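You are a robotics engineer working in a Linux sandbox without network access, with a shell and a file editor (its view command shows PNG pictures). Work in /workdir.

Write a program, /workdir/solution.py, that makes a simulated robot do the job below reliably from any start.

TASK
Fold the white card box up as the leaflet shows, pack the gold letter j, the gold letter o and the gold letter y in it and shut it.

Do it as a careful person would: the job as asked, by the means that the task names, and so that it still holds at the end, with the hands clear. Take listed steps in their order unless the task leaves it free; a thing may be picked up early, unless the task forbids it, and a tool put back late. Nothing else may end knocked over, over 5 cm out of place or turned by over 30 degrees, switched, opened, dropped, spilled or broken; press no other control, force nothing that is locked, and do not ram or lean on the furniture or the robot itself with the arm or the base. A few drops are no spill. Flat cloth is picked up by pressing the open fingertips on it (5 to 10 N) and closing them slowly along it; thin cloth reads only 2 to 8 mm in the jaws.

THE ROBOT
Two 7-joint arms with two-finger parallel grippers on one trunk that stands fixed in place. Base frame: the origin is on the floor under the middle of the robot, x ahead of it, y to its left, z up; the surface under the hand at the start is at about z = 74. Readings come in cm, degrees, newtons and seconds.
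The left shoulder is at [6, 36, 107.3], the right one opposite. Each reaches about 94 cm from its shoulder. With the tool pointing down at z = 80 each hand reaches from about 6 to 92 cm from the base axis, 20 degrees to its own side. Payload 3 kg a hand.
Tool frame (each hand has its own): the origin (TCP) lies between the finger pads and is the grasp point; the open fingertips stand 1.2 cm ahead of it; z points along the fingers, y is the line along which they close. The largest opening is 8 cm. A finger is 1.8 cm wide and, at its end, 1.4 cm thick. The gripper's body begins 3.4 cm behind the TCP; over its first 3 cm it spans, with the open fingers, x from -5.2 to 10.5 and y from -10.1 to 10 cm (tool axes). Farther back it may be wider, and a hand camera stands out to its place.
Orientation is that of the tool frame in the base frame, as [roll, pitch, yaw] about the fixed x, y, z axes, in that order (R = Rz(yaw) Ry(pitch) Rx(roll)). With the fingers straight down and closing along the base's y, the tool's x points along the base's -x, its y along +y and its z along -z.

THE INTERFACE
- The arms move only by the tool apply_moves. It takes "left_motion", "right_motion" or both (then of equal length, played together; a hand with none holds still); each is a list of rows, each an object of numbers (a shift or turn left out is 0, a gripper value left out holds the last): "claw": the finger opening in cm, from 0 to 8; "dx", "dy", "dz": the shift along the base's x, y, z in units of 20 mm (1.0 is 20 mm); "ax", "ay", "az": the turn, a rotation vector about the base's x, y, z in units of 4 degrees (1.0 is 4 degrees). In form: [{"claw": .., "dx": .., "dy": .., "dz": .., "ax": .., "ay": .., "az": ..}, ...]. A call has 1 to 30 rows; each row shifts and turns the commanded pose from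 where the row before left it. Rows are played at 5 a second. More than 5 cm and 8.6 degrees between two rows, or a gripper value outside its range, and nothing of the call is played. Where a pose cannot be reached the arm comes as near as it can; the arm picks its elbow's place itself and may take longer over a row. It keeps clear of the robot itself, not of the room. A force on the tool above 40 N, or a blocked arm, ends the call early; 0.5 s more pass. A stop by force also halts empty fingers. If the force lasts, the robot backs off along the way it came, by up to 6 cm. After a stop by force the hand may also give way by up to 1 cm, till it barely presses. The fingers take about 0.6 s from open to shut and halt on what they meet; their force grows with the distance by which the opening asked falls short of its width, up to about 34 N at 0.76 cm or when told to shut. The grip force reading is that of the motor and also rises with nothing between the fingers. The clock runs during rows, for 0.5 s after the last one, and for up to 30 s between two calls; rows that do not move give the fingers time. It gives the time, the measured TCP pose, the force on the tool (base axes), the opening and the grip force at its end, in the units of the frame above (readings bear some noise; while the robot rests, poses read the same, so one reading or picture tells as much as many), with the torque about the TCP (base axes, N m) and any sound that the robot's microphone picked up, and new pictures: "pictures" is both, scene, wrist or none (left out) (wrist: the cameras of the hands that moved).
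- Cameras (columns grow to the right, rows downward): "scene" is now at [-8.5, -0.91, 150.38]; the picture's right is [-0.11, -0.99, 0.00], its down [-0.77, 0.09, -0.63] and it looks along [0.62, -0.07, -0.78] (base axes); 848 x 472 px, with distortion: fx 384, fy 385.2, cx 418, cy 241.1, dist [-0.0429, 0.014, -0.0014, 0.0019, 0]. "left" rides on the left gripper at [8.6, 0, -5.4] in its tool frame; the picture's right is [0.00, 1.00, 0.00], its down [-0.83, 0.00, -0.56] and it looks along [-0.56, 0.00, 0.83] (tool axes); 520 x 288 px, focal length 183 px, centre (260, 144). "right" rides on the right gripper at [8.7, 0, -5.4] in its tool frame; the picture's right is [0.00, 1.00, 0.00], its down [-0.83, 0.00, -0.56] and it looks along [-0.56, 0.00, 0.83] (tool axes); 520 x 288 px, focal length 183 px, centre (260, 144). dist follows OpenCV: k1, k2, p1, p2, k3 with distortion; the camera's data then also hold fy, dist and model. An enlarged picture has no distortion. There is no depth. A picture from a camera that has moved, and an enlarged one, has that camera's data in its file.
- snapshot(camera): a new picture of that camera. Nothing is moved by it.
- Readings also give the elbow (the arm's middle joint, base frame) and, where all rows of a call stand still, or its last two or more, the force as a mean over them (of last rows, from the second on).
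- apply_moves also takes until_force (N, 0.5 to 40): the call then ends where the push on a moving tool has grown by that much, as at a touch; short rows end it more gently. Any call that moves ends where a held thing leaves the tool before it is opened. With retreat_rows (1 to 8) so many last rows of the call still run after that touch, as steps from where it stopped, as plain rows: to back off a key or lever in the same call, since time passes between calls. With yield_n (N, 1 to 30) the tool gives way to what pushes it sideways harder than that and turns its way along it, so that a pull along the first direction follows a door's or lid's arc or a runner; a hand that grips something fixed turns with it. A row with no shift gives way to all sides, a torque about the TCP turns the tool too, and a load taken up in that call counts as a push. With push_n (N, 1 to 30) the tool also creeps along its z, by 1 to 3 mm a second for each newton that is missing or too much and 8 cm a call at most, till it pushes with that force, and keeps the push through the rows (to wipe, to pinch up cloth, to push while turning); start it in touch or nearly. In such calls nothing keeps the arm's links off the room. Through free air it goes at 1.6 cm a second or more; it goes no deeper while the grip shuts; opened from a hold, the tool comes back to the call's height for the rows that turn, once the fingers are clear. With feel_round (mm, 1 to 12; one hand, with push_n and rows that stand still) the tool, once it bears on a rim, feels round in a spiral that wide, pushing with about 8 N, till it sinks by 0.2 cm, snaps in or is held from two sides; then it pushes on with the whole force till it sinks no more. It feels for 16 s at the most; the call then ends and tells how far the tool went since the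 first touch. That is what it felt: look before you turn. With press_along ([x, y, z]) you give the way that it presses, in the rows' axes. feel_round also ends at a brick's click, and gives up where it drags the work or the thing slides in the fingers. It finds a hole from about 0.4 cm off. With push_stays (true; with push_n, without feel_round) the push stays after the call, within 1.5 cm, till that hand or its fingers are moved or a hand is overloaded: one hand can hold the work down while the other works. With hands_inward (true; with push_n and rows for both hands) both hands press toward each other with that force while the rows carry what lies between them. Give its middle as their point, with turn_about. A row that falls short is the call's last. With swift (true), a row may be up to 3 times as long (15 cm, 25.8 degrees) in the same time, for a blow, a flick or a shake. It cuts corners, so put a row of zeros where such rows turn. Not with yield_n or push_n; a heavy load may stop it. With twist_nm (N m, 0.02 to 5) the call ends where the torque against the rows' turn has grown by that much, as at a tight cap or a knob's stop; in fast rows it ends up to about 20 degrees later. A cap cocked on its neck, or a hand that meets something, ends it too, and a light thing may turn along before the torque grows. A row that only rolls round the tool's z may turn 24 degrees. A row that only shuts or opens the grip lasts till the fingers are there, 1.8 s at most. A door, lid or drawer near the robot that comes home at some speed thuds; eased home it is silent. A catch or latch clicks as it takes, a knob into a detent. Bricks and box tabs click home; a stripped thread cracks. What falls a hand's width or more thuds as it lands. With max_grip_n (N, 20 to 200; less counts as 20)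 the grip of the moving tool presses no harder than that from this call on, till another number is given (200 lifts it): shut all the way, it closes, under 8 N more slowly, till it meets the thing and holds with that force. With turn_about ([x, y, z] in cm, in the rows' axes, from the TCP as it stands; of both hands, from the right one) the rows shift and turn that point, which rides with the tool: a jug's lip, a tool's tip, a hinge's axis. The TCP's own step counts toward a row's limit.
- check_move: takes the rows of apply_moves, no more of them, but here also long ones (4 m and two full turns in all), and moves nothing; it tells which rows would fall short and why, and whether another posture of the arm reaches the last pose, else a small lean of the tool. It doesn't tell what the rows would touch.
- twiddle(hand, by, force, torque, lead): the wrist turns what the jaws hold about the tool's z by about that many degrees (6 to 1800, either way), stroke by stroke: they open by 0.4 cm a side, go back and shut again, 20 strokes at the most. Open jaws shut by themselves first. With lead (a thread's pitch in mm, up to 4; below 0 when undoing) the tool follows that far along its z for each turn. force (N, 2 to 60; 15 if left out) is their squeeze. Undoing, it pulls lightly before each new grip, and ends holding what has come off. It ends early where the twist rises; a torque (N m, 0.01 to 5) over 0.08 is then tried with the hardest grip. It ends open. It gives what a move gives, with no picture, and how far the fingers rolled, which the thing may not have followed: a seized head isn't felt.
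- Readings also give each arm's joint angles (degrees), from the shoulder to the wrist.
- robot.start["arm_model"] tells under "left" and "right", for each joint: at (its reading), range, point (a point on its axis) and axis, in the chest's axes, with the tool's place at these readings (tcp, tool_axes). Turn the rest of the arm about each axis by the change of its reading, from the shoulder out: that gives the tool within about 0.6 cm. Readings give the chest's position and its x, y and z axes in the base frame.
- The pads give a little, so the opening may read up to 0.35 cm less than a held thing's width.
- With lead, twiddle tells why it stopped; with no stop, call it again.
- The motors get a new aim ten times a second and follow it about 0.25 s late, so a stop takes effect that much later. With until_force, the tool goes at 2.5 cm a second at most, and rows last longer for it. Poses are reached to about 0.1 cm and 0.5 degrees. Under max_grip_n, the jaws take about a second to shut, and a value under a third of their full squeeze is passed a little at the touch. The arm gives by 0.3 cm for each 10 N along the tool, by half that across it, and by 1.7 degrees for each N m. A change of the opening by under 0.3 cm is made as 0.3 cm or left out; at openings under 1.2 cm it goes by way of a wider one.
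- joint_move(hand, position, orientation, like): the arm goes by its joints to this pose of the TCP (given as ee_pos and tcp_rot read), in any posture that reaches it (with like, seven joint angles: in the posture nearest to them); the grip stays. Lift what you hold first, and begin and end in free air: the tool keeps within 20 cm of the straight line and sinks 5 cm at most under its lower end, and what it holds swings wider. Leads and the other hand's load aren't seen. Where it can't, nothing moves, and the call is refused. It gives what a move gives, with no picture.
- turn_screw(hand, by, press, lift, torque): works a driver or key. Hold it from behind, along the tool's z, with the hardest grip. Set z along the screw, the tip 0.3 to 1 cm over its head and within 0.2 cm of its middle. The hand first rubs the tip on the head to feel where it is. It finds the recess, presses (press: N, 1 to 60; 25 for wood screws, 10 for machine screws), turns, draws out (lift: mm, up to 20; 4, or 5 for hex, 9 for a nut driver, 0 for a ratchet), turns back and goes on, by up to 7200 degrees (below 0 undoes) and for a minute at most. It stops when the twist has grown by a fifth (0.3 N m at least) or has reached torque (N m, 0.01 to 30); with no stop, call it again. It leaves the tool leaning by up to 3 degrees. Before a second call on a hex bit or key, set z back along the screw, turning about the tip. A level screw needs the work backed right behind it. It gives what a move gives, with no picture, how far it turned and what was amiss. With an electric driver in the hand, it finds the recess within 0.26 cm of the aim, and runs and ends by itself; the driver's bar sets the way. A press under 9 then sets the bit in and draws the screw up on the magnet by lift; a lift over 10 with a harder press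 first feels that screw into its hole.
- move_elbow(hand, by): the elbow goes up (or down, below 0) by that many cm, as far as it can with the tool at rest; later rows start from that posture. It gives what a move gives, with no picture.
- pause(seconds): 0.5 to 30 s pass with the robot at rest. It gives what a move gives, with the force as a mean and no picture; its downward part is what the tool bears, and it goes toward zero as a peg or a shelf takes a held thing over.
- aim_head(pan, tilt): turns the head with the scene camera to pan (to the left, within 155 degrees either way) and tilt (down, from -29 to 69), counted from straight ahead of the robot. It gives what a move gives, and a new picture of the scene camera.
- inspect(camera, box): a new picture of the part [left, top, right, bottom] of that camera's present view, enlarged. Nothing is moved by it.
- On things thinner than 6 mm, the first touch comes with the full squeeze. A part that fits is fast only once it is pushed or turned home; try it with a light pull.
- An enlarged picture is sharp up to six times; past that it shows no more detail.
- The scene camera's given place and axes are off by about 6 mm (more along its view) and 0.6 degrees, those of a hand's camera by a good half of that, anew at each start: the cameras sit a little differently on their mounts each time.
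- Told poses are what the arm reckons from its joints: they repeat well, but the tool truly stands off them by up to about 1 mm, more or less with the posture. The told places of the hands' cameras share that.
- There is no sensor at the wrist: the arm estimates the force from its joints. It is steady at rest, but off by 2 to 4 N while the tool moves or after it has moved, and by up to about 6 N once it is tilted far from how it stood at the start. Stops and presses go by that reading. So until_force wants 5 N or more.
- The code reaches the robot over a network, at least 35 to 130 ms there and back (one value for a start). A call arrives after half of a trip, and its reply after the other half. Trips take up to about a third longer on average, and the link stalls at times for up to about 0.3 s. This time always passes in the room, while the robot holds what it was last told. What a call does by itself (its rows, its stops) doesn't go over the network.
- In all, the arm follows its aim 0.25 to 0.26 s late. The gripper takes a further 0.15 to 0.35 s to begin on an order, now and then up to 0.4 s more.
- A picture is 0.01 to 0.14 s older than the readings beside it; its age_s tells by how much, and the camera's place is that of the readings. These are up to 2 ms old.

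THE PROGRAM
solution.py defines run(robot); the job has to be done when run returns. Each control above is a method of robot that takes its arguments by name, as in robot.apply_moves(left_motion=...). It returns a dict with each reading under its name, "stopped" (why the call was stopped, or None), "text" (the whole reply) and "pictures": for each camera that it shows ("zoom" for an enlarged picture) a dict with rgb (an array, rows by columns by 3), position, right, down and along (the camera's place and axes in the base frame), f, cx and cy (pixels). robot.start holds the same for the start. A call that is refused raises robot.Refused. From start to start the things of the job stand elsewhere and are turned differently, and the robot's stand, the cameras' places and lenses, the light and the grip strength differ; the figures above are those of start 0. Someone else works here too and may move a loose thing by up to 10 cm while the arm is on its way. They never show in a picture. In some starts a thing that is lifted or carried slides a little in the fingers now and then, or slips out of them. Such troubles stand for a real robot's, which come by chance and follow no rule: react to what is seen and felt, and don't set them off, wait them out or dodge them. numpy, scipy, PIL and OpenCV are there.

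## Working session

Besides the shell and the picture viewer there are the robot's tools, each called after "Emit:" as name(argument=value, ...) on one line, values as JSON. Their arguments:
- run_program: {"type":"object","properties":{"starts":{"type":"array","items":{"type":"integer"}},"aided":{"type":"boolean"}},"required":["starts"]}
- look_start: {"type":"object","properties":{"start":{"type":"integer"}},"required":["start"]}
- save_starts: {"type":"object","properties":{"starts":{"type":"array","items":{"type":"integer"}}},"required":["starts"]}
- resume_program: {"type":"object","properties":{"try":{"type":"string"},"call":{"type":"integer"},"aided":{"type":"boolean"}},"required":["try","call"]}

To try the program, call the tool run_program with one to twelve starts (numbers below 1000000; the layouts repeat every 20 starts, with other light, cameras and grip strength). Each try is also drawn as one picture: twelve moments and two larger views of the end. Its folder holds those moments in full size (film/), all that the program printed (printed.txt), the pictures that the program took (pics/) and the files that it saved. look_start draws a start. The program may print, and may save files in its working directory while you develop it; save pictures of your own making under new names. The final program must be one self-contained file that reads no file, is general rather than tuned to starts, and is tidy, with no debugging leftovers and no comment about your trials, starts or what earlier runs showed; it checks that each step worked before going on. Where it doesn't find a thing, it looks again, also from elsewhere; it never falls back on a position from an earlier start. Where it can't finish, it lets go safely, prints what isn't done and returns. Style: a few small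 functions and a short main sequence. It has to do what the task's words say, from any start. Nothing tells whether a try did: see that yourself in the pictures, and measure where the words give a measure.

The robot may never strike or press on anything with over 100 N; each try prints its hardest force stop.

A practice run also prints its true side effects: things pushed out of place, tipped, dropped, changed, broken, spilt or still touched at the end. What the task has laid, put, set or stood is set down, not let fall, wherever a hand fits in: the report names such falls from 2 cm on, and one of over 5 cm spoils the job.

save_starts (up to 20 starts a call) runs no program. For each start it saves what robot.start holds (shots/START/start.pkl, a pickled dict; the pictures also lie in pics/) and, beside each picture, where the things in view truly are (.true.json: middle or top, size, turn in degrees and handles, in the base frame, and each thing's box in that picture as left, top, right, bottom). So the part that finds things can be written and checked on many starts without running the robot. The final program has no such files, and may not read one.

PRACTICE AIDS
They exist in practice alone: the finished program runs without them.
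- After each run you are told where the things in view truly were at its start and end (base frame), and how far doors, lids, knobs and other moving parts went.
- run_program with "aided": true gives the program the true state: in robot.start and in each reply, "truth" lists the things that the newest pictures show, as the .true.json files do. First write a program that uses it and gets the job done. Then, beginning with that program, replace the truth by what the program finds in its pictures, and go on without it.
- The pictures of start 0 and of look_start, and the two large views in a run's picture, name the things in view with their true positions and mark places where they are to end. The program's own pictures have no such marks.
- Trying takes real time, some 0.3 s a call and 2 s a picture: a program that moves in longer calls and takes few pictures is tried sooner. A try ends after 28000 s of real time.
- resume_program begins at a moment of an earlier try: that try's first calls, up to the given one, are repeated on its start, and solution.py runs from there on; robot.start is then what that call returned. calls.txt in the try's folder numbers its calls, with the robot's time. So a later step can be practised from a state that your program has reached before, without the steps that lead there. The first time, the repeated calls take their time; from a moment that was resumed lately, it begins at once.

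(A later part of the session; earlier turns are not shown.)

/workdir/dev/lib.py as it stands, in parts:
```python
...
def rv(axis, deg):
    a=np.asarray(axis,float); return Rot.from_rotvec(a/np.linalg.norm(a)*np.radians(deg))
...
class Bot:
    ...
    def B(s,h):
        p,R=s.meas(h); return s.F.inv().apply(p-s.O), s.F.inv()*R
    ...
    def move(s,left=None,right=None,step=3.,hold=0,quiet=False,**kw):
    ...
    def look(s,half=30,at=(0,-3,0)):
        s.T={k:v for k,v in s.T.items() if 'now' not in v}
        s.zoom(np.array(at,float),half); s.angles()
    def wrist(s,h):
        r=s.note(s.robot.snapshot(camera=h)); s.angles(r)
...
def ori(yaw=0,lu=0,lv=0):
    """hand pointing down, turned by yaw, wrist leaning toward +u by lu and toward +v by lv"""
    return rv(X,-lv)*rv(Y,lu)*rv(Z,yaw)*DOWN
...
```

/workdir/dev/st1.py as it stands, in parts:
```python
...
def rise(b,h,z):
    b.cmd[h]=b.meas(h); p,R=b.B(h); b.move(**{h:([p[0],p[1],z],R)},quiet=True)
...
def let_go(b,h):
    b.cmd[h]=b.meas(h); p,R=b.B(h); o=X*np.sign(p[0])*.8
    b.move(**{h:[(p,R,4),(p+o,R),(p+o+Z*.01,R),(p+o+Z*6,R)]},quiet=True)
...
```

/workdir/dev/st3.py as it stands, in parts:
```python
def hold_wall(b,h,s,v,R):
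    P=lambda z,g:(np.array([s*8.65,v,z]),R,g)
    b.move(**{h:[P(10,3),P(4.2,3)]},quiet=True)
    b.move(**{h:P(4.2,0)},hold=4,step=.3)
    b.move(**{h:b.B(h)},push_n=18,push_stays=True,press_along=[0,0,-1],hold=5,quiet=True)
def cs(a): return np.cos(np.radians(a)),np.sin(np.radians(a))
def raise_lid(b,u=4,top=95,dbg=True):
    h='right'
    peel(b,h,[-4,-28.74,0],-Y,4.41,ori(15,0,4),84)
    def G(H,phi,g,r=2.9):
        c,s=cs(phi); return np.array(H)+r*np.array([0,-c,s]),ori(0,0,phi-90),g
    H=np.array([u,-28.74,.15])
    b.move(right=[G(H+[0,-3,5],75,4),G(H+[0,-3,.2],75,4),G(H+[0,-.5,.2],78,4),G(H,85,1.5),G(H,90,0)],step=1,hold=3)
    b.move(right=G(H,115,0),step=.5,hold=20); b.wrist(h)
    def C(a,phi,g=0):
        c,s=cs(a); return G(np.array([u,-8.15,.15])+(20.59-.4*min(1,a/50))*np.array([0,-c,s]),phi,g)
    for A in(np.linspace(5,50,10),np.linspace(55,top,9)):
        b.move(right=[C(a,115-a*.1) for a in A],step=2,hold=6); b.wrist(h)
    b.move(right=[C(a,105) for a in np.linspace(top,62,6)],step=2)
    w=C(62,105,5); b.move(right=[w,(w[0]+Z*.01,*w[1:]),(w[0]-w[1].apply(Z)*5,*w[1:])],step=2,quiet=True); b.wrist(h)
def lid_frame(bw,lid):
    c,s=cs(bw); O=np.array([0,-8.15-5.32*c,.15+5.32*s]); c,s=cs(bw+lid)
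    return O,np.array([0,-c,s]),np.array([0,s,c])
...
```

```bash
cd /workdir
python3 - <<'E'
s=open('dev/st3.py').read()
i=s.index('def raise_lid('); j=s.index('def lid_frame')
s=s[:i]+'''def press(b,h,n=18): b.move(**{h:b.B(h)},push_n=n,push_stays=True,press_along=[0,0,-1],hold=5,quiet=True)
def raise_lid(b,u=4,top=95):
    h='right'
    def G(H,phi,g,r=2.9):
        c,s=cs(phi); return np.array(H)+r*np.array([0,-c,s]),ori(0,0,phi-90),g
    def C(a,phi,g=0,r=2.9):
        c,s=cs(a); return G(np.array([u,-8.15,.15])+(20.59-.4*min(1,a/50))*np.array([0,-c,s]),phi,g,r)
    E=np.array([0,8.3,0]); tilt=lambda t,p:E+rv(X,-t).apply(p-E); p0,R0=b.B('left')
    L=lambda t:(tilt(t,p0),rv(X,-t)*R0)
    H=tilt(12,np.array([u,-28.74,.15]))
    b.move(left=[L(4),L(8),L(12)],step=.7); b.look()
    b.move(right=[G(H+[0,-8,4],45,8),G(H+[0,-6,0],32,8)],quiet=True); b.move(right=G(H,32,8),step=1.5,quiet=True)
    b.move(right=G(H,32,0),hold=4); b.wrist(h)
    b.move(left=[L(6),L(0)],right=[G((H+C(20,0,0,0)[0])/2,40,0),C(20,50)],step=.5); press(b,'left'); b.wrist(h)
    b.move(right=[C(15,70),C(12,90),C(12,110),C(12,127)],step=1,hold=20); b.wrist(h)
    for A in(np.linspace(15,50,8),np.linspace(55,top,9)):
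        b.move(right=[C(a,128-a*.22) for a in A],step=2,hold=8); b.wrist(h)
    b.move(right=[C(a,110) for a in np.linspace(top,62,6)],step=2)
    b.move(right=[C(62,110,5),C(62,110,5,2.91),C(62,110,5,9)],step=2,quiet=True); b.wrist(h)
'''+s[j:]
s=s.replace("    b.move(**{h:b.B(h)},push_n=18,push_stays=True,press_along=[0,0,-1],hold=5,quiet=True)\ndef cs","def cs")
open('dev/st3.py','w').write(s)
E
cat dev/st1.py dev/st2.py dev/st3.py - <<'E' | dev/mk.sh
def run(robot):
    b=Bot(robot); b.O=np.array([52.0,-11.8,75.2]); b.F=rv(Z,-3)
    rise(b,'left',10); let_go(b,'right')
    b.move(right=([0,-25,15],ori(15)),left=([-8.65,3,11],ori(-90,0,12)),quiet=True)
    hold_wall(b,'left',-1,-3,ori(-90,0,12))
    raise_lid(b); b.move(right=([10,-35,30],ori(60)),quiet=True); b.look()
E
```

```text
(no output)
```

Emit:
resume_program(try="046_start0", call=133, aided=true)

```text
start 0: the program ran to its end; ended at 283 s after 27 calls; force stops 0; side effects: letter box right side is still touched; picture: runs/050_start0/film.png
truly, at the start (base frame, cm): white card box middle [56.5, -11.9, 75.3], turned 177.0 degrees; gold letter j middle [72.7, 12.4, 76.0], turned -86.0 degrees; white card box inside top [56.5, -12.1, 75.5], turned 177.0 degrees; gold letter o middle [58.1, 14.6, 76.0], turned -97.0 degrees; gold letter y middle [49.2, 15.1, 76.0], turned -148.0 degrees; white card box right side middle [45.2, -11.4, 75.3], turned to -0.0 degrees (shut 90.0, open 0.0); white card box right back ear middle [44.7, -22.1, 75.3], turned to 0.0 degrees (shut 90.0, open 0.0); white card box back wall middle [56.0, -22.7, 75.3], turned to -0.0 degrees (shut 90.0, open 0.0); red t-shirt middle [76.0, 37.5, 77.6], its own corners (two of the hem, then the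 upper outer ends) [[75.6, 45.4, 74.5], [76.4, 38.2, 74.5], [66.2, 32.6, 74.5], [83.7, 43.0, 74.5]], the middle of its top edge [73.7, 29.1, 74.9], 20% lying open; shirt basket middle [75.1, 37.8, 78.0], turned -180.0 degrees; white card box right front ear middle [45.7, -0.6, 75.3], turned to -0.0 degrees (shut 90.0, open 0.0); white card box right lid wing middle [45.3, -32.9, 75.3], turned to 0.0 degrees (shut 90.0, open 0.0); white card box front wall middle [57.0, -1.1, 75.3], turned to -0.0 degrees (shut 90.0, open 0.0); white card box lid middle [55.5, -33.0, 75.3], turned to 0.0 degrees (shut 90.0, open 0.0); white card box left side middle [67.8, -12.5, 75.3], turned to -0.0 degrees (shut 90.0, open 0.0); packing board middle [67.2, -15.1, 74.6], turned -93.0 degrees
truly, at the end (base frame, cm): white card box middle [52.3, -12.1, 75.3], turned 176.0 degrees; gold letter j middle [72.7, 12.4, 76.0], turned -86.0 degrees; white card box inside top [52.3, -12.3, 75.5], turned 176.0 degrees; gold letter o middle [58.1, 14.5, 76.0], turned -97.0 degrees; gold letter y middle [49.2, 15.1, 76.0], turned -148.0 degrees; white card box right side middle [43.6, -11.6, 78.0], turned to 89.1 degrees (shut 90.0, open 0.0); white card box right back ear middle [45.8, -20.4, 78.0], turned to 73.9 degrees (shut 90.0, open 0.0); white card box right front ear middle [47.0, -3.9, 78.0], turned to 89.6 degrees (shut 90.0, open 0.0); white card box back wall middle [51.6, -22.9, 75.4], turned to 0.2 degrees (shut 90.0, open 0.0); white card box inner wall middle [52.7, -4.7, 78.2], turned to 101.3 degrees (shut 90.0, open 0.0); white card box wall top middle [52.8, -4.3, 80.7], turned to 77.8 degrees (shut 90.0, open 0.0); white card box front wall middle [52.8, -4.0, 78.0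], turned to 89.6 degrees (shut 90.0, open 0.0); white card box left back ear middle [57.6, -21.3, 78.1], turned to 70.1 degrees (shut 90.0, open 0.0); white card box right lid wing middle [40.7, -31.2, 80.2], turned to 0.0 degrees (shut 90.0, open 0.0); white card box left side middle [61.0, -12.7, 78.0], turned to 88.5 degrees (shut 90.0, open 0.0); white card box lid middle [51.0, -31.6, 80.0], turned to 37.5 degrees (shut 90.0, open 0.0)
truly, parts that move: white card box right side turns from 90 (shut) to 0 (open) degrees: -0 at the start, -0 to 89.9 on the way, 89.1 at the end; white card box right back ear turns from 90 (shut) to 0 (open) degrees: 0 at the start, 0 to 76.2 on the way, 73.9 at the end; white card box back wall turns from 90 (shut) to 0 (open) degrees: -0 at the start, -1.8 to 15.8 on the way, 0.2 at the end; white card box right front ear turns from 90 (shut) to 0 (open) degrees: -0 at the start, -0 to 89.6 on the way, 89.6 at the end; white card box right lid wing turns from 90 (shut) to 0 (open) degrees: 0 at the start, 0 to 0 on the way, 0 at the end; white card box front wall turns from 90 (shut) to 0 (open) degrees: -0 at the start, -0 to 89.6 on the way, 89.6 at the end; white card box lid turns from 90 (shut) to 0 (open) degrees: 0 at the start, -0.7 to 87.7 on the way, 37.5 at the end; white card box left side turns from 90 (shut) to 0 (open) degrees: -0 at the start, -0 to 90.9 on the way, 88.5 at the end
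   SHORT right [-0.11 -0.17 -0.85]
l -8.6 -3.1 4.2 e 0.0 -0.1 0.0 F -2 0 -1 g0.26 
l -8.6 -2.1 6.5 e 0.0 -0.1 0.0 F -2 0 -1 g0.26 
    bw=-2 fw=90 iw=98 rbe=74 rfe=90 rs=90 wt=81 @0.1,0.1,-1 tilt12
r 3.9 -30.2 9.4 e -0.1 0.2 -0.0 F -2 3 0 g0.26 
    fw=90 iw=98 lbe=70 lid=2 lf=18 rbe=74 rfe=90 rs=90 wt=81 @0.1,0.1,-1 tilt12
l -8.6 -3.2 4.3 e 0.0 -0.1 0.1 F -3 -1 -2 g0.28 
r 3.9 -29.1 9.4 e -0.1 0.1 0.0 F -1 3 -0 g0.26 
    bw=9 fw=90 iw=98 lbe=70 lid=16 lf=24 rbe=74 rfe=90 rs=90 wt=81 @0.1,-0.2,0
r 4.0 -26.8 6.8 e 0.0 -0.3 0.1 F 2 -8 3 g0.26 
    bw=2 fw=90 iw=98 lbe=70 lid=15 lf=111 rbe=74 rfe=90 rs=90 wt=81 @0.1,-0.2,0
r 3.8 -19.5 17.8 e -0.2 0.3 -0.4 F -3 4 -8 g0.28 
    bw=12 fw=90 iw=98 lid=51 lf=52 rbe=74 rfe=90 rs=89 wt=81 @0.4,-0.5,0 tilt2
r 3.6 -5.8 22.8 e -0.4 -0.2 -0.2 F -8 -7 -15 g0.28 
    bw=16 fw=90 iw=101 lid=88 lf=-5 rbe=76 rfe=90 rs=88 wt=78 @1.0,0.1,4 tilt11
r 3.9 -16.6 20.9 e -0.1 0.0 0.2 F -4 2 -3 g0.26 3deg 
    fw=90 iw=101 lbe=70 ls=88 lid=38 rbe=74 rfe=90 rs=89 wt=78 @0.3,-0.3,-1
    fw=90 iw=101 lbe=70 ls=88 lid=38 rbe=74 rfe=90 rs=89 wt=78 @0.3,-0.3,-1
```

```bash
cd /workdir; ls; ls dev
```

```text
dev
pics
runs
shots
solution.py
start0
coll.py
fake.py
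kin.py
lay.py
lib.py
mk.sh
mont.py
st1.py
st2.py
st3.py
st_sides.py
```

```bash
cd /workdir; cat dev/lib.py dev/st1.py dev/st2.py dev/st3.py; cat dev/mk.sh
```

```text
import numpy as np, cv2, json
from scipy.spatial.transform import Rotation as Rot, Slerp
np.set_printoptions(suppress=True, precision=2, linewidth=200)
def rv(axis, deg):
    a=np.asarray(axis,float); return Rot.from_rotvec(a/np.linalg.norm(a)*np.radians(deg))
DOWN=Rot.from_euler('xyz',[180,0,180],degrees=True)
class Bot:
    def __init__(s,robot):
        s.robot=robot; s.r=robot.start; s.T={}; s.note(s.r)
        s.cmd={h:s.meas(h) for h in('left','right')}
        s.O=np.zeros(3); s.F=Rot.identity(); s.n=0
    def note(s,r):
        if 'left_ee_pos' in r: s.r=r
        for t in r.get('truth') or []: s.T[t['name'].replace('white card box ','')]=t
        return r
    def meas(s,h): return np.array(s.r[h+'_ee_pos']),Rot.from_euler('xyz',s.r[h+'_tcp_rot'],degrees=True)
    def frame(s):
        b=s.T['white card box']; s.O=np.array([*b['centre'][:2],75.2]); s.F=rv([0,0,1],b['yaw']-180)
    def W(s,p,R): return s.O+s.F.apply(p), s.F*R
    def B(s,h):
        p,R=s.meas(h); return s.F.inv().apply(p-s.O), s.F.inv()*R
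    def force(s,h): return s.F.inv().apply(s.r[h+'_contact_force'])
    def rows(s,h,way,step,n=None):
        p0,R0=s.cmd[h]; segs=[]
        for w in way:
            p,R=s.W(w[0],w[1]); d=p-p0; a=(R*R0.inv()).as_rotvec(degrees=True)
            segs.append((d,a,w[2] if len(w)>2 else None,max(1,int(np.ceil(max(np.linalg.norm(d)/step,np.linalg.norm(a)/8.4))))));p0,R0=p,R
        return segs
    def move(s,left=None,right=None,step=3.,hold=0,quiet=False,**kw):
        ways={h:(w if isinstance(w,list) else [w]) for h,w in(('left',left),('right',right)) if w is not None}
        segs={h:s.rows(h,w,step) for h,w in ways.items()}
        m=max(len(v) for v in segs.values()); rows={h:[] for h in ways}
        for i in range(m):
            n=max(v[i][3] for v in segs.values() if i<len(v))
            for h,v in segs.items():
                if i>=len(v): rows[h]+=[{'dx':0.}]*n; continue
                d,a,c,_=v[i]; row=dict(zip(('dx','dy','dz','ax','ay','az'),map(float,[*(d/n/2),*(a/n/4)])))
                if c is not None: row['claw']=float(c)
                rows[h]+=[row]*n
        for h in rows: rows[h]+=[{'dx':0.}]*hold
        N=len(next(iter(rows.values())))
        for i in range(0,N,30):
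            k=dict(kw)
            if i+30<N: k.pop('pictures',None)
            r=s.note(s.robot.apply_moves(**{h+'_motion':v[i:i+30] for h,v in rows.items()},**k))
            if r['stopped']: break
        for h,w in ways.items():
            s.cmd[h]=s.meas(h) if (r['stopped'] or 'push_n' in kw) else s.W(*w[-1][:2])
            if np.linalg.norm(s.cmd[h][0]-s.meas(h)[0])>.3 and np.linalg.norm(s.force(h))<5.5: print('   SHORT',h,s.B(h)[0]-w[-1][0]); s.cmd[h]=s.meas(h)
            if not quiet:
                p,R=s.B(h); e=np.degrees((R*w[-1][1].inv()).magnitude())
                f=lambda a,n:' '.join('%.*f'%(n,x) for x in a); print(f"{h[0]} {f(p,1)} e {f(p-np.array(w[-1][0]),1)} F {f(s.force(h),0)} g{r[h+'_finger_gap']:.2f}",*(['%.0fdeg'%e] if e>1.5 else []),r.get('sound') or '')
        extra=[l for l in r['text'].split('\n') if not l.startswith(('left_','right_','clock','chest','head','left joints allow','right joints allow','stopped in row','hardest press','stops so far'))]
        if (r['stopped'] and 'as much as was asked' not in r['stopped']) or extra: print('   STOP',(r['stopped'] or '')[:70],[e[:260] for e in extra])
        return r
    def zoom(s,p,half=20,cam='scene'):
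        c=s.cam if cam=='scene' else s.note(s.robot.snapshot(camera=cam))['pictures'][cam]
        d=s.O+s.F.apply(p)-c['position']; z=d@c['along']; x=d@c['right']/z*c['f']+c['cx']; y=d@c['down']/z*c['f']+c['cy']; w=half/z*c['f']
        H,Wd=c['rgb'].shape[:2]
        return s.note(s.robot.inspect(camera=cam,box=[int(max(0,x-w)),int(max(0,y-w*.56)),int(min(Wd,x+w)),int(min(H,y+w*.56))]))['pictures']['zoom']
    @property
    def cam(s):
        if not hasattr(s,'_cam'):
            s._cam=(s.robot.start.get('pictures') or {}).get('scene') or s.note(s.robot.snapshot(camera='scene'))['pictures']['scene']
        return s._cam
    def angles(s,r=None):
        L=(r or {}).get('truth') or list(s.T.values())
        print('   ',' '.join(f"{''.join(w[0] for w in t['name'][15:].split()) if t['name'][15:]!='lid' else 'lid'}={t['now']:.0f}" for t in sorted(L,key=lambda t:t['name']) if abs(t.get('now',0))>.7),*['@%.1f,%.1f,%.0f'%(*s.F.inv().apply(np.array(t['centre'])-s.O)[:2],(t['yaw']-s.F.as_rotvec(degrees=True)[2]+90)%180-90)+(' tilt%d'%t['tilt'] if t['tilt'] else '') for t in L if t['name']=='white card box'])
    def look(s,half=30,at=(0,-3,0)):
        s.T={k:v for k,v in s.T.items() if 'now' not in v}
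        s.zoom(np.array(at,float),half); s.angles()
    def wrist(s,h):
        r=s.note(s.robot.snapshot(camera=h)); s.angles(r)
X,Y,Z=np.eye(3)
def ori(yaw=0,lu=0,lv=0):
    """hand pointing down, turned by yaw, wrist leaning toward +u by lu and toward +v by lv"""
    return rv(X,-lv)*rv(Y,lu)*rv(Z,yaw)*DOWN
def tip(p,R,off=(0,0,1.2)): return np.array(p,float)-R.apply(off)
import re
BOXES=[(68,-19.8,6),(62.8,-24.3,4),(67.6,-10,0),(56.5,-12,-3),(43,-17.3,0),(47,-5.7,-6),(57.3,-2,-1)]
def check(b,L,R,verbose=False):
    rows={}
    n=max(len(L),len(R))
    for h,way in(('left',L),('right',R)):
        way=list(way)+[way[-1]]*(n-len(way)); rows[h+'_motion']=[]
        for d,a,c,_ in b.rows(h,way,99):
            row=dict(zip(('dx','dy','dz','ax','ay','az'),map(float,[*(d/2),*(a/4)])))
            if c is not None: row['claw']=float(c)
            rows[h+'_motion'].append(row)
    r=b.robot.check_move(**rows)
    if verbose: print({k:v for k,v in r.items() if k!='truth'})
    return r['text']
def J(b,tag=''):
    print('   ',tag,*[f"{h[0]} q {np.round(b.r[h+'_joint angles']).astype(int)} el {np.round(b.r[h+'_elbow']).astype(int)}" for h in('left','right')])
READY={'left':([50,16,98],[-65,53,98,133,-57,71,65]),'right':([50,-30,98],[-89,54,103,140,-57,70,49])}
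def ready(b,hands=('right','left')):
    for h in hands:
        b.note(b.robot.joint_move(hand=h,position=READY[h][0],orientation=[180,0,180],like=READY[h][1])); b.cmd[h]=b.meas(h)
def brief(t):
    if 'every row' in t: return 'ok'
    return ' | '.join(f"{h[0]}{r} {w[:22]} {d}" for h,r,w,d in re.findall(r'(left|right) hand would fall short:.*?row (\d+)[^(]*\((?:row \d+: )?(?:the arm )?([^;]*);[^\d]*([\d.]+)',t,re.S)) or t[:300]
TIP=np.array([[x,y,0] for x in(-.9,.9) for y in(-1.35,1.35)])
def reach(R,n): return (R.apply(TIP)@n).max()
def finger(p,R,n=None,claw=0):
    """closed fingertip: lowest point at p.z, foremost point along horizontal n at p"""
    p=np.array(p,float)+Z*reach(R,-Z)
    if n is not None: p=p-n*reach(R,n)
    return p-R.apply([0,0,1.2]),R,claw
def against(h,e1,e2,deg,r,R):
    t=np.radians(deg); d=np.cos(t)*e1+np.sin(t)*e2; n=np.cos(t)*e2-np.sin(t)*e1
    return np.array(h,float)+r*d-(.15+reach(R,n))*n-R.apply([0,0,1.2]),R,0
def up(w,dz): return (w[0]+Z*dz,*w[1:])
def pin(b,h,u,v,R,G=8,low=(.9,0,1.2)):
    P=lambda z:(tip([u,v,z],R,low),R,G)
    b.move(**{h:[P(7),P(.8)]},quiet=True)
    b.move(**{h:P(-.6)},until_force=6,step=.15,quiet=True)
    b.move(**{h:b.B(h)},push_n=25,push_stays=True,press_along=[0,0,-1],hold=6,quiet=True)
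def rise(b,h,z):
    b.cmd[h]=b.meas(h); p,R=b.B(h); b.move(**{h:([p[0],p[1],z],R)},quiet=True)
def touch(b,h,P,z0=.5,z1=-1.6):
    b.move(**{h:P(z0)},quiet=True)
    b.move(**{h:P(z1)},until_force=6,step=.15,quiet=True)
    return b.B(h)[0][2]-P(0)[0][2]
def shift(b,d):
    R=ori(0,-10); P=lambda u,z:(tip([u,-3,z],R,(.9,0,1.2)),R,8)
    b.move(right=P(14.7,7),quiet=True)
    z=touch(b,'right',lambda z:P(14.7,z))+.04
    b.move(right=[P(14.7,z),P(14-d,z),P(14.7-d,z),P(14.7-d,2)],step=.4,quiet=True)
    b.O=b.O+b.F.apply([-d,0,0])
def lift_side(b,h,s,v,lv=0):
    def P(u,z,lean=-6): return finger([s*u,v,z],ori(15,s*lean,lv),-s*X)
    b.move(**{h:[P(14.7,7),P(14.7,2)]},quiet=True)
    z=max(touch(b,h,lambda z:P(14.7,z))+.06,-.6)
    b.move(**{h:P(14.7,z)},quiet=True)
    b.move(**{h:P(13.2,z)},until_force=7,step=.1,quiet=True)
    e=s*(b.B(h)[0][0]-P(0,0)[0][0]); print('board %.2f edge %.2f'%(z,e))
    r=5.35-.2
    b.move(**{h:[P(e-5.35+r*np.cos(t),z+r*np.sin(t)) for t in np.radians(np.arange(0,61,6))]},step=.6,hold=1)
    b.move(**{h:[P(e-1.3,5),P(e+.5,5),P(e+.5,7)]},step=2,quiet=True)
def overfold(b,h,s,v):
    R=lambda lean:ori(10,s*(lean/2-7),-8)
    P=lambda u,z,lean:finger([s*u,v,z],R(lean),-s*X)
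    A=lambda a,lean:against([s*8.65,v,.15],s*X,Z,a,3.8,R(lean))
    b.move(**{h:[P(14.6,7.5,0),P(14.6,1.3,0)]},quiet=True)
    b.move(**{h:[P(13.4,1.4,0),P(12.7,2.4,2),P(11.4,3.6,4),P(10.1,4.2,6),A(95,8),A(110,10),A(125,12),A(135,14),up(A(147,15),-.4)]},step=.7,hold=3)
    b.note(b.robot.pause(seconds=6)); print(b.force(h)); b.wrist(h)
    b.move(**{h:[A(120,12),up(A(95,8),.5),P(10.5,7.5,5)]},step=1.5,quiet=True)
def sides(b):
    RL=ori(-90,0,20)
    d=np.clip(b.O[0]-50,0,5)
    if d>1: shift(b,d); rise(b,'right',8)
    pin(b,'left',-8,5.5,RL)
    lift_side(b,'right',1,3,0); b.wrist('right')
    rise(b,'left',9)
    b.move(right=[([12,-7,10],ori(10)),([-11,-5,12],ori(20,12))],left=[([-6,14,9],RL),([3,14,9],RL)],quiet=True)
    pin(b,'left',3.5,6,ori(-110,0,15))
    lift_side(b,'right',-1,3,0); b.wrist('right')
    rise(b,'left',8); pin(b,'left',0,17,ori(-90,0,18))
    for s in(-1,1): overfold(b,'right',s,2); b.wrist('right')
END={'left':1,'right':-1}
def across(h,lu=0): return ori(-90,lu,22) if h=='left' else ori(90,lu,-12)
def pinch(b,h,s):
    P=lambda z,g,u=0:(np.array([s*(8.65+u),END[h]*4.5,z]),across(h),g)
    b.move(**{h:[P(10,4,.8),P(4.2,4,.8)]},quiet=True)
    b.move(**{h:P(4.2,0)},hold=4,step=.3)
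    b.move(**{h:b.B(h)},push_n=18,push_stays=True,press_along=[0,0,-1],hold=5)
def let_go(b,h):
    b.cmd[h]=b.meas(h); p,R=b.B(h); o=X*np.sign(p[0])*.8
    b.move(**{h:[(p,R,4),(p+o,R),(p+o+Z*.01,R),(p+o+Z*6,R)]},quiet=True)
def ear(b,h,s,top=140):
    t=END[h]; A=lambda a:against([s*8.65,t*7.83,3.7],t*Y,-s*X,a,3.9,across(h,-8*s))
    b.move(**{h:[up(A(-18),5),A(-18)]},quiet=True)
    b.move(**{h:[A(a) for a in np.linspace(-5,top,10)]},step=1,hold=4)
    b.move(**{h:[A(110),A(80),A(60),up(A(60),5)]},step=2,quiet=True); b.wrist(h)
def ears(b):
    for s in(-1,1):
        pinch(b,'right',s)
        rise(b,'left',9) if s<0 else let_go(b,'left')
        ear(b,'left',s)
        pinch(b,'left',s); let_go(b,'right')
        ear(b,'right',s)
    pinch(b,'right',1); let_go(b,'left')
def peel(b,h,hinge,out,length,R,top,clear=.06):
    """friction lift: hinge point, outward direction, flap length"""
    P=lambda d,z:finger(np.array(hinge)+out*d+Z*z,R,-out)
    b.move(**{h:[P(length+.7,7),P(length+.7,2)]},quiet=True)
    z=max(touch(b,h,lambda z:P(length+.7,z))+clear,-.6)
    b.move(**{h:P(length+.7,z)},quiet=True)
    b.move(**{h:P(length-.8,z)},until_force=7,step=.1,quiet=True)
    e=(b.B(h)[0]-P(length,0)[0])@out; print('board %.2f edge %.2f'%(z,e))
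    r=length-.2; A=lambda t,r=r:P(e+r*np.cos(np.radians(t)),z+r*np.sin(np.radians(t)))
    b.move(**{h:[A(t) for t in np.arange(0,top+1,6)]},step=.6,hold=1); b.wrist(h)
    b.move(**{h:[A(top,length+1),P(length+1,length+1)]},step=2,quiet=True)
    return e
def straddle(u,v,z,lean,gap):
    """inner finger's pad corner at (v,z)"""
    R=ori(0,0,lean); return np.array([u,v,z])-R.apply([0,-gap/2,1.2]),R,gap
def front(b):
    h='left'
    peel(b,h,[1.5,13.8,0],Y,5.45,ori(-15,0,-4),84)
    R=ori(0); T=lambda v,z,g:(np.array([0,v,z]),R,g)
    C=lambda a,g=0:T(8.15+5.31*np.cos(np.radians(a)),4.3+5.31*np.sin(np.radians(a)),g)
    b.move(left=[T(17.6,8,4),T(17.6,3.4,4),T(16.6,3.4,4),T(14.8,5,4),T(12.4,5,4)],step=1,quiet=True)
    b.move(left=[T(12.4,4.3,4),C(0,1.5),C(0)],step=1,hold=3)
    b.move(left=[C(a) for a in np.linspace(10,88,8)],step=.7,hold=12); b.wrist(h)
    b.move(left=[C(75),C(60),C(52),C(52,3),up(C(52,3),.01),up(C(52,3),5)],step=1,quiet=True); b.wrist(h)
def roll(b,u=-4.2,dbg=True):
    h='left'
    def S(v,z,lean,gap):
        R=ori(0,0,lean); return np.array([u,v,z])-R.apply([0,gap/2,1.2]),R,gap
    for way in([S(19,10,28,4.8),S(19,4.6,28,4.8)],[S(14,4,38,4.8)],[S(11,3.9,40,4.8)],[S(9.4,3.9,40,4.8)],[S(8.45,3.9,40,4.8)],
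       [S(8.45,3.2,30,4.5)],[S(8.45,3,20,4.2)],[S(8.45,2.8,10,3.8)],[S(8.45,2.4,3,3.2)],[S(8.45,2,0,2.4)],[S(8.4,2,0,1.5)],[S(8.35,2,0,.8)]):
        b.move(left=way,step=1,hold=2)
        if dbg: b.wrist(h)
    b.move(left=[S(9,2,0,3),S(9,2.01,0,3),S(9,8,0,3)]); b.wrist(h)
def hold_wall(b,h,s,v,R):
    P=lambda z,g:(np.array([s*8.65,v,z]),R,g)
    b.move(**{h:[P(10,3),P(4.2,3)]},quiet=True)
    b.move(**{h:P(4.2,0)},hold=4,step=.3)
def cs(a): return np.cos(np.radians(a)),np.sin(np.radians(a))
def press(b,h,n=18): b.move(**{h:b.B(h)},push_n=n,push_stays=True,press_along=[0,0,-1],hold=5,quiet=True)
def raise_lid(b,u=4,top=95):
    h='right'
    def G(H,phi,g,r=2.9):
        c,s=cs(phi); return np.array(H)+r*np.array([0,-c,s]),ori(0,0,phi-90),g
    def C(a,phi,g=0,r=2.9):
        c,s=cs(a); return G(np.array([u,-8.15,.15])+(20.59-.4*min(1,a/50))*np.array([0,-c,s]),phi,g,r)
    E=np.array([0,8.3,0]); tilt=lambda t,p:E+rv(X,-t).apply(p-E); p0,R0=b.B('left')
    L=lambda t:(tilt(t,p0),rv(X,-t)*R0)
    H=tilt(12,np.array([u,-28.74,.15]))
    b.move(left=[L(4),L(8),L(12)],step=.7); b.look()
    b.move(right=[G(H+[0,-8,4],45,8),G(H+[0,-6,0],32,8)],quiet=True); b.move(right=G(H,32,8),step=1.5,quiet=True)
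    b.move(right=G(H,32,0),hold=4); b.wrist(h)
    b.move(left=[L(6),L(0)],right=[G((H+C(20,0,0,0)[0])/2,40,0),C(20,50)],step=.5); press(b,'left'); b.wrist(h)
    b.move(right=[C(15,70),C(12,90),C(12,110),C(12,127)],step=1,hold=20); b.wrist(h)
    for A in(np.linspace(15,50,8),np.linspace(55,top,9)):
        b.move(right=[C(a,128-a*.22) for a in A],step=2,hold=8); b.wrist(h)
    b.move(right=[C(a,110) for a in np.linspace(top,62,6)],step=2)
    b.move(right=[C(62,110,5),C(62,110,5,2.91),C(62,110,5,9)],step=2,quiet=True); b.wrist(h)
def lid_frame(bw,lid):
    c,s=cs(bw); O=np.array([0,-8.15-5.32*c,.15+5.32*s]); c,s=cs(bw+lid)
    return O,np.array([0,-c,s]),np.array([0,s,c])
def wing(b,side,bw,lid,psi=45,t0=35):
    h='right'; O,S,N=lid_frame(bw,lid); out=side*X; cp,sp=cs(psi)
    def T(theta,g,back=0):
        c,s=cs(theta); w=c*out+s*N; z=-(cp*S+sp*w); x=sp*S-cp*w
        return O+out*8.2+S*11.5+w*2.8-z*back,Rot.from_matrix(np.c_[x,np.cross(z,x),z]),g
    b.move(right=[T(70,8,12),T(t0,8,7)],quiet=True); b.move(right=T(t0,8),step=1.5,quiet=True); b.wrist(h)
    for g in(4,2,0): b.move(right=T(t0,g),hold=2); b.wrist(h)
    for A in((45,55,65),(75,85,95,102)):
        b.move(right=[T(t,0) for t in A],step=1,hold=6); b.wrist(h)
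    b.move(right=[T(90,0),T(75,0),T(75,3),T(75,3,.01),T(70,4,8)],step=1.5,quiet=True); b.wrist(h)
def crease_wing(b,side):
    h='right'
    def P(a,gam,g,lean=15,dz=0):
        """inner finger on the lid, its pad a inside the hinge"""
        c,s=cs(gam); R=ori(90,-side*lean,gam/4); y=R.apply(Y); y=y*np.sign(y[0])*side
        p=np.array([side*(8.2-a),-8.15-14.5*c,.3+14.5*s+1.35*cs(lean)[1]+dz])
        return p+y*g/2-R.apply(Z)*1.2,R,g
    b.move(right=[up(P(3.8,72,8,0),8),P(3.8,72,8,0)],quiet=True)
    b.move(right=[P(3.8,a,8,15*(1-a/72),.4) for a in np.linspace(64,0,9)],step=1.5); b.wrist(h)
    b.move(right=[P(6.1,0,8,dz=.3),P(6.1,0,8,dz=-.2)],step=.5,hold=1); b.wrist(h)
    for G in((7.5,7,6.5),(6,5.5,5),(4.5,4,3.6)):
        b.move(right=[P(6.1,0,g,dz=-.2) for g in G],step=.13,hold=2); b.wrist(h)
    b.note(b.robot.pause(seconds=5)); b.wrist(h)
    b.move(right=[P(6.1,0,5,dz=.3),P(6.1,0,8,dz=.3),P(4.5,0,8,dz=.3)],step=.5,quiet=True); b.wrist(h)
    b.move(right=[P(4.5,a,8,15*(1-a/72),.4) for a in np.linspace(8,72,9)]+[up(P(4.5,72,8,0),8)],step=2,quiet=True); b.wrist(h)
#!/bin/bash
cat /workdir/dev/lib.py - > /workdir/solution.py
```

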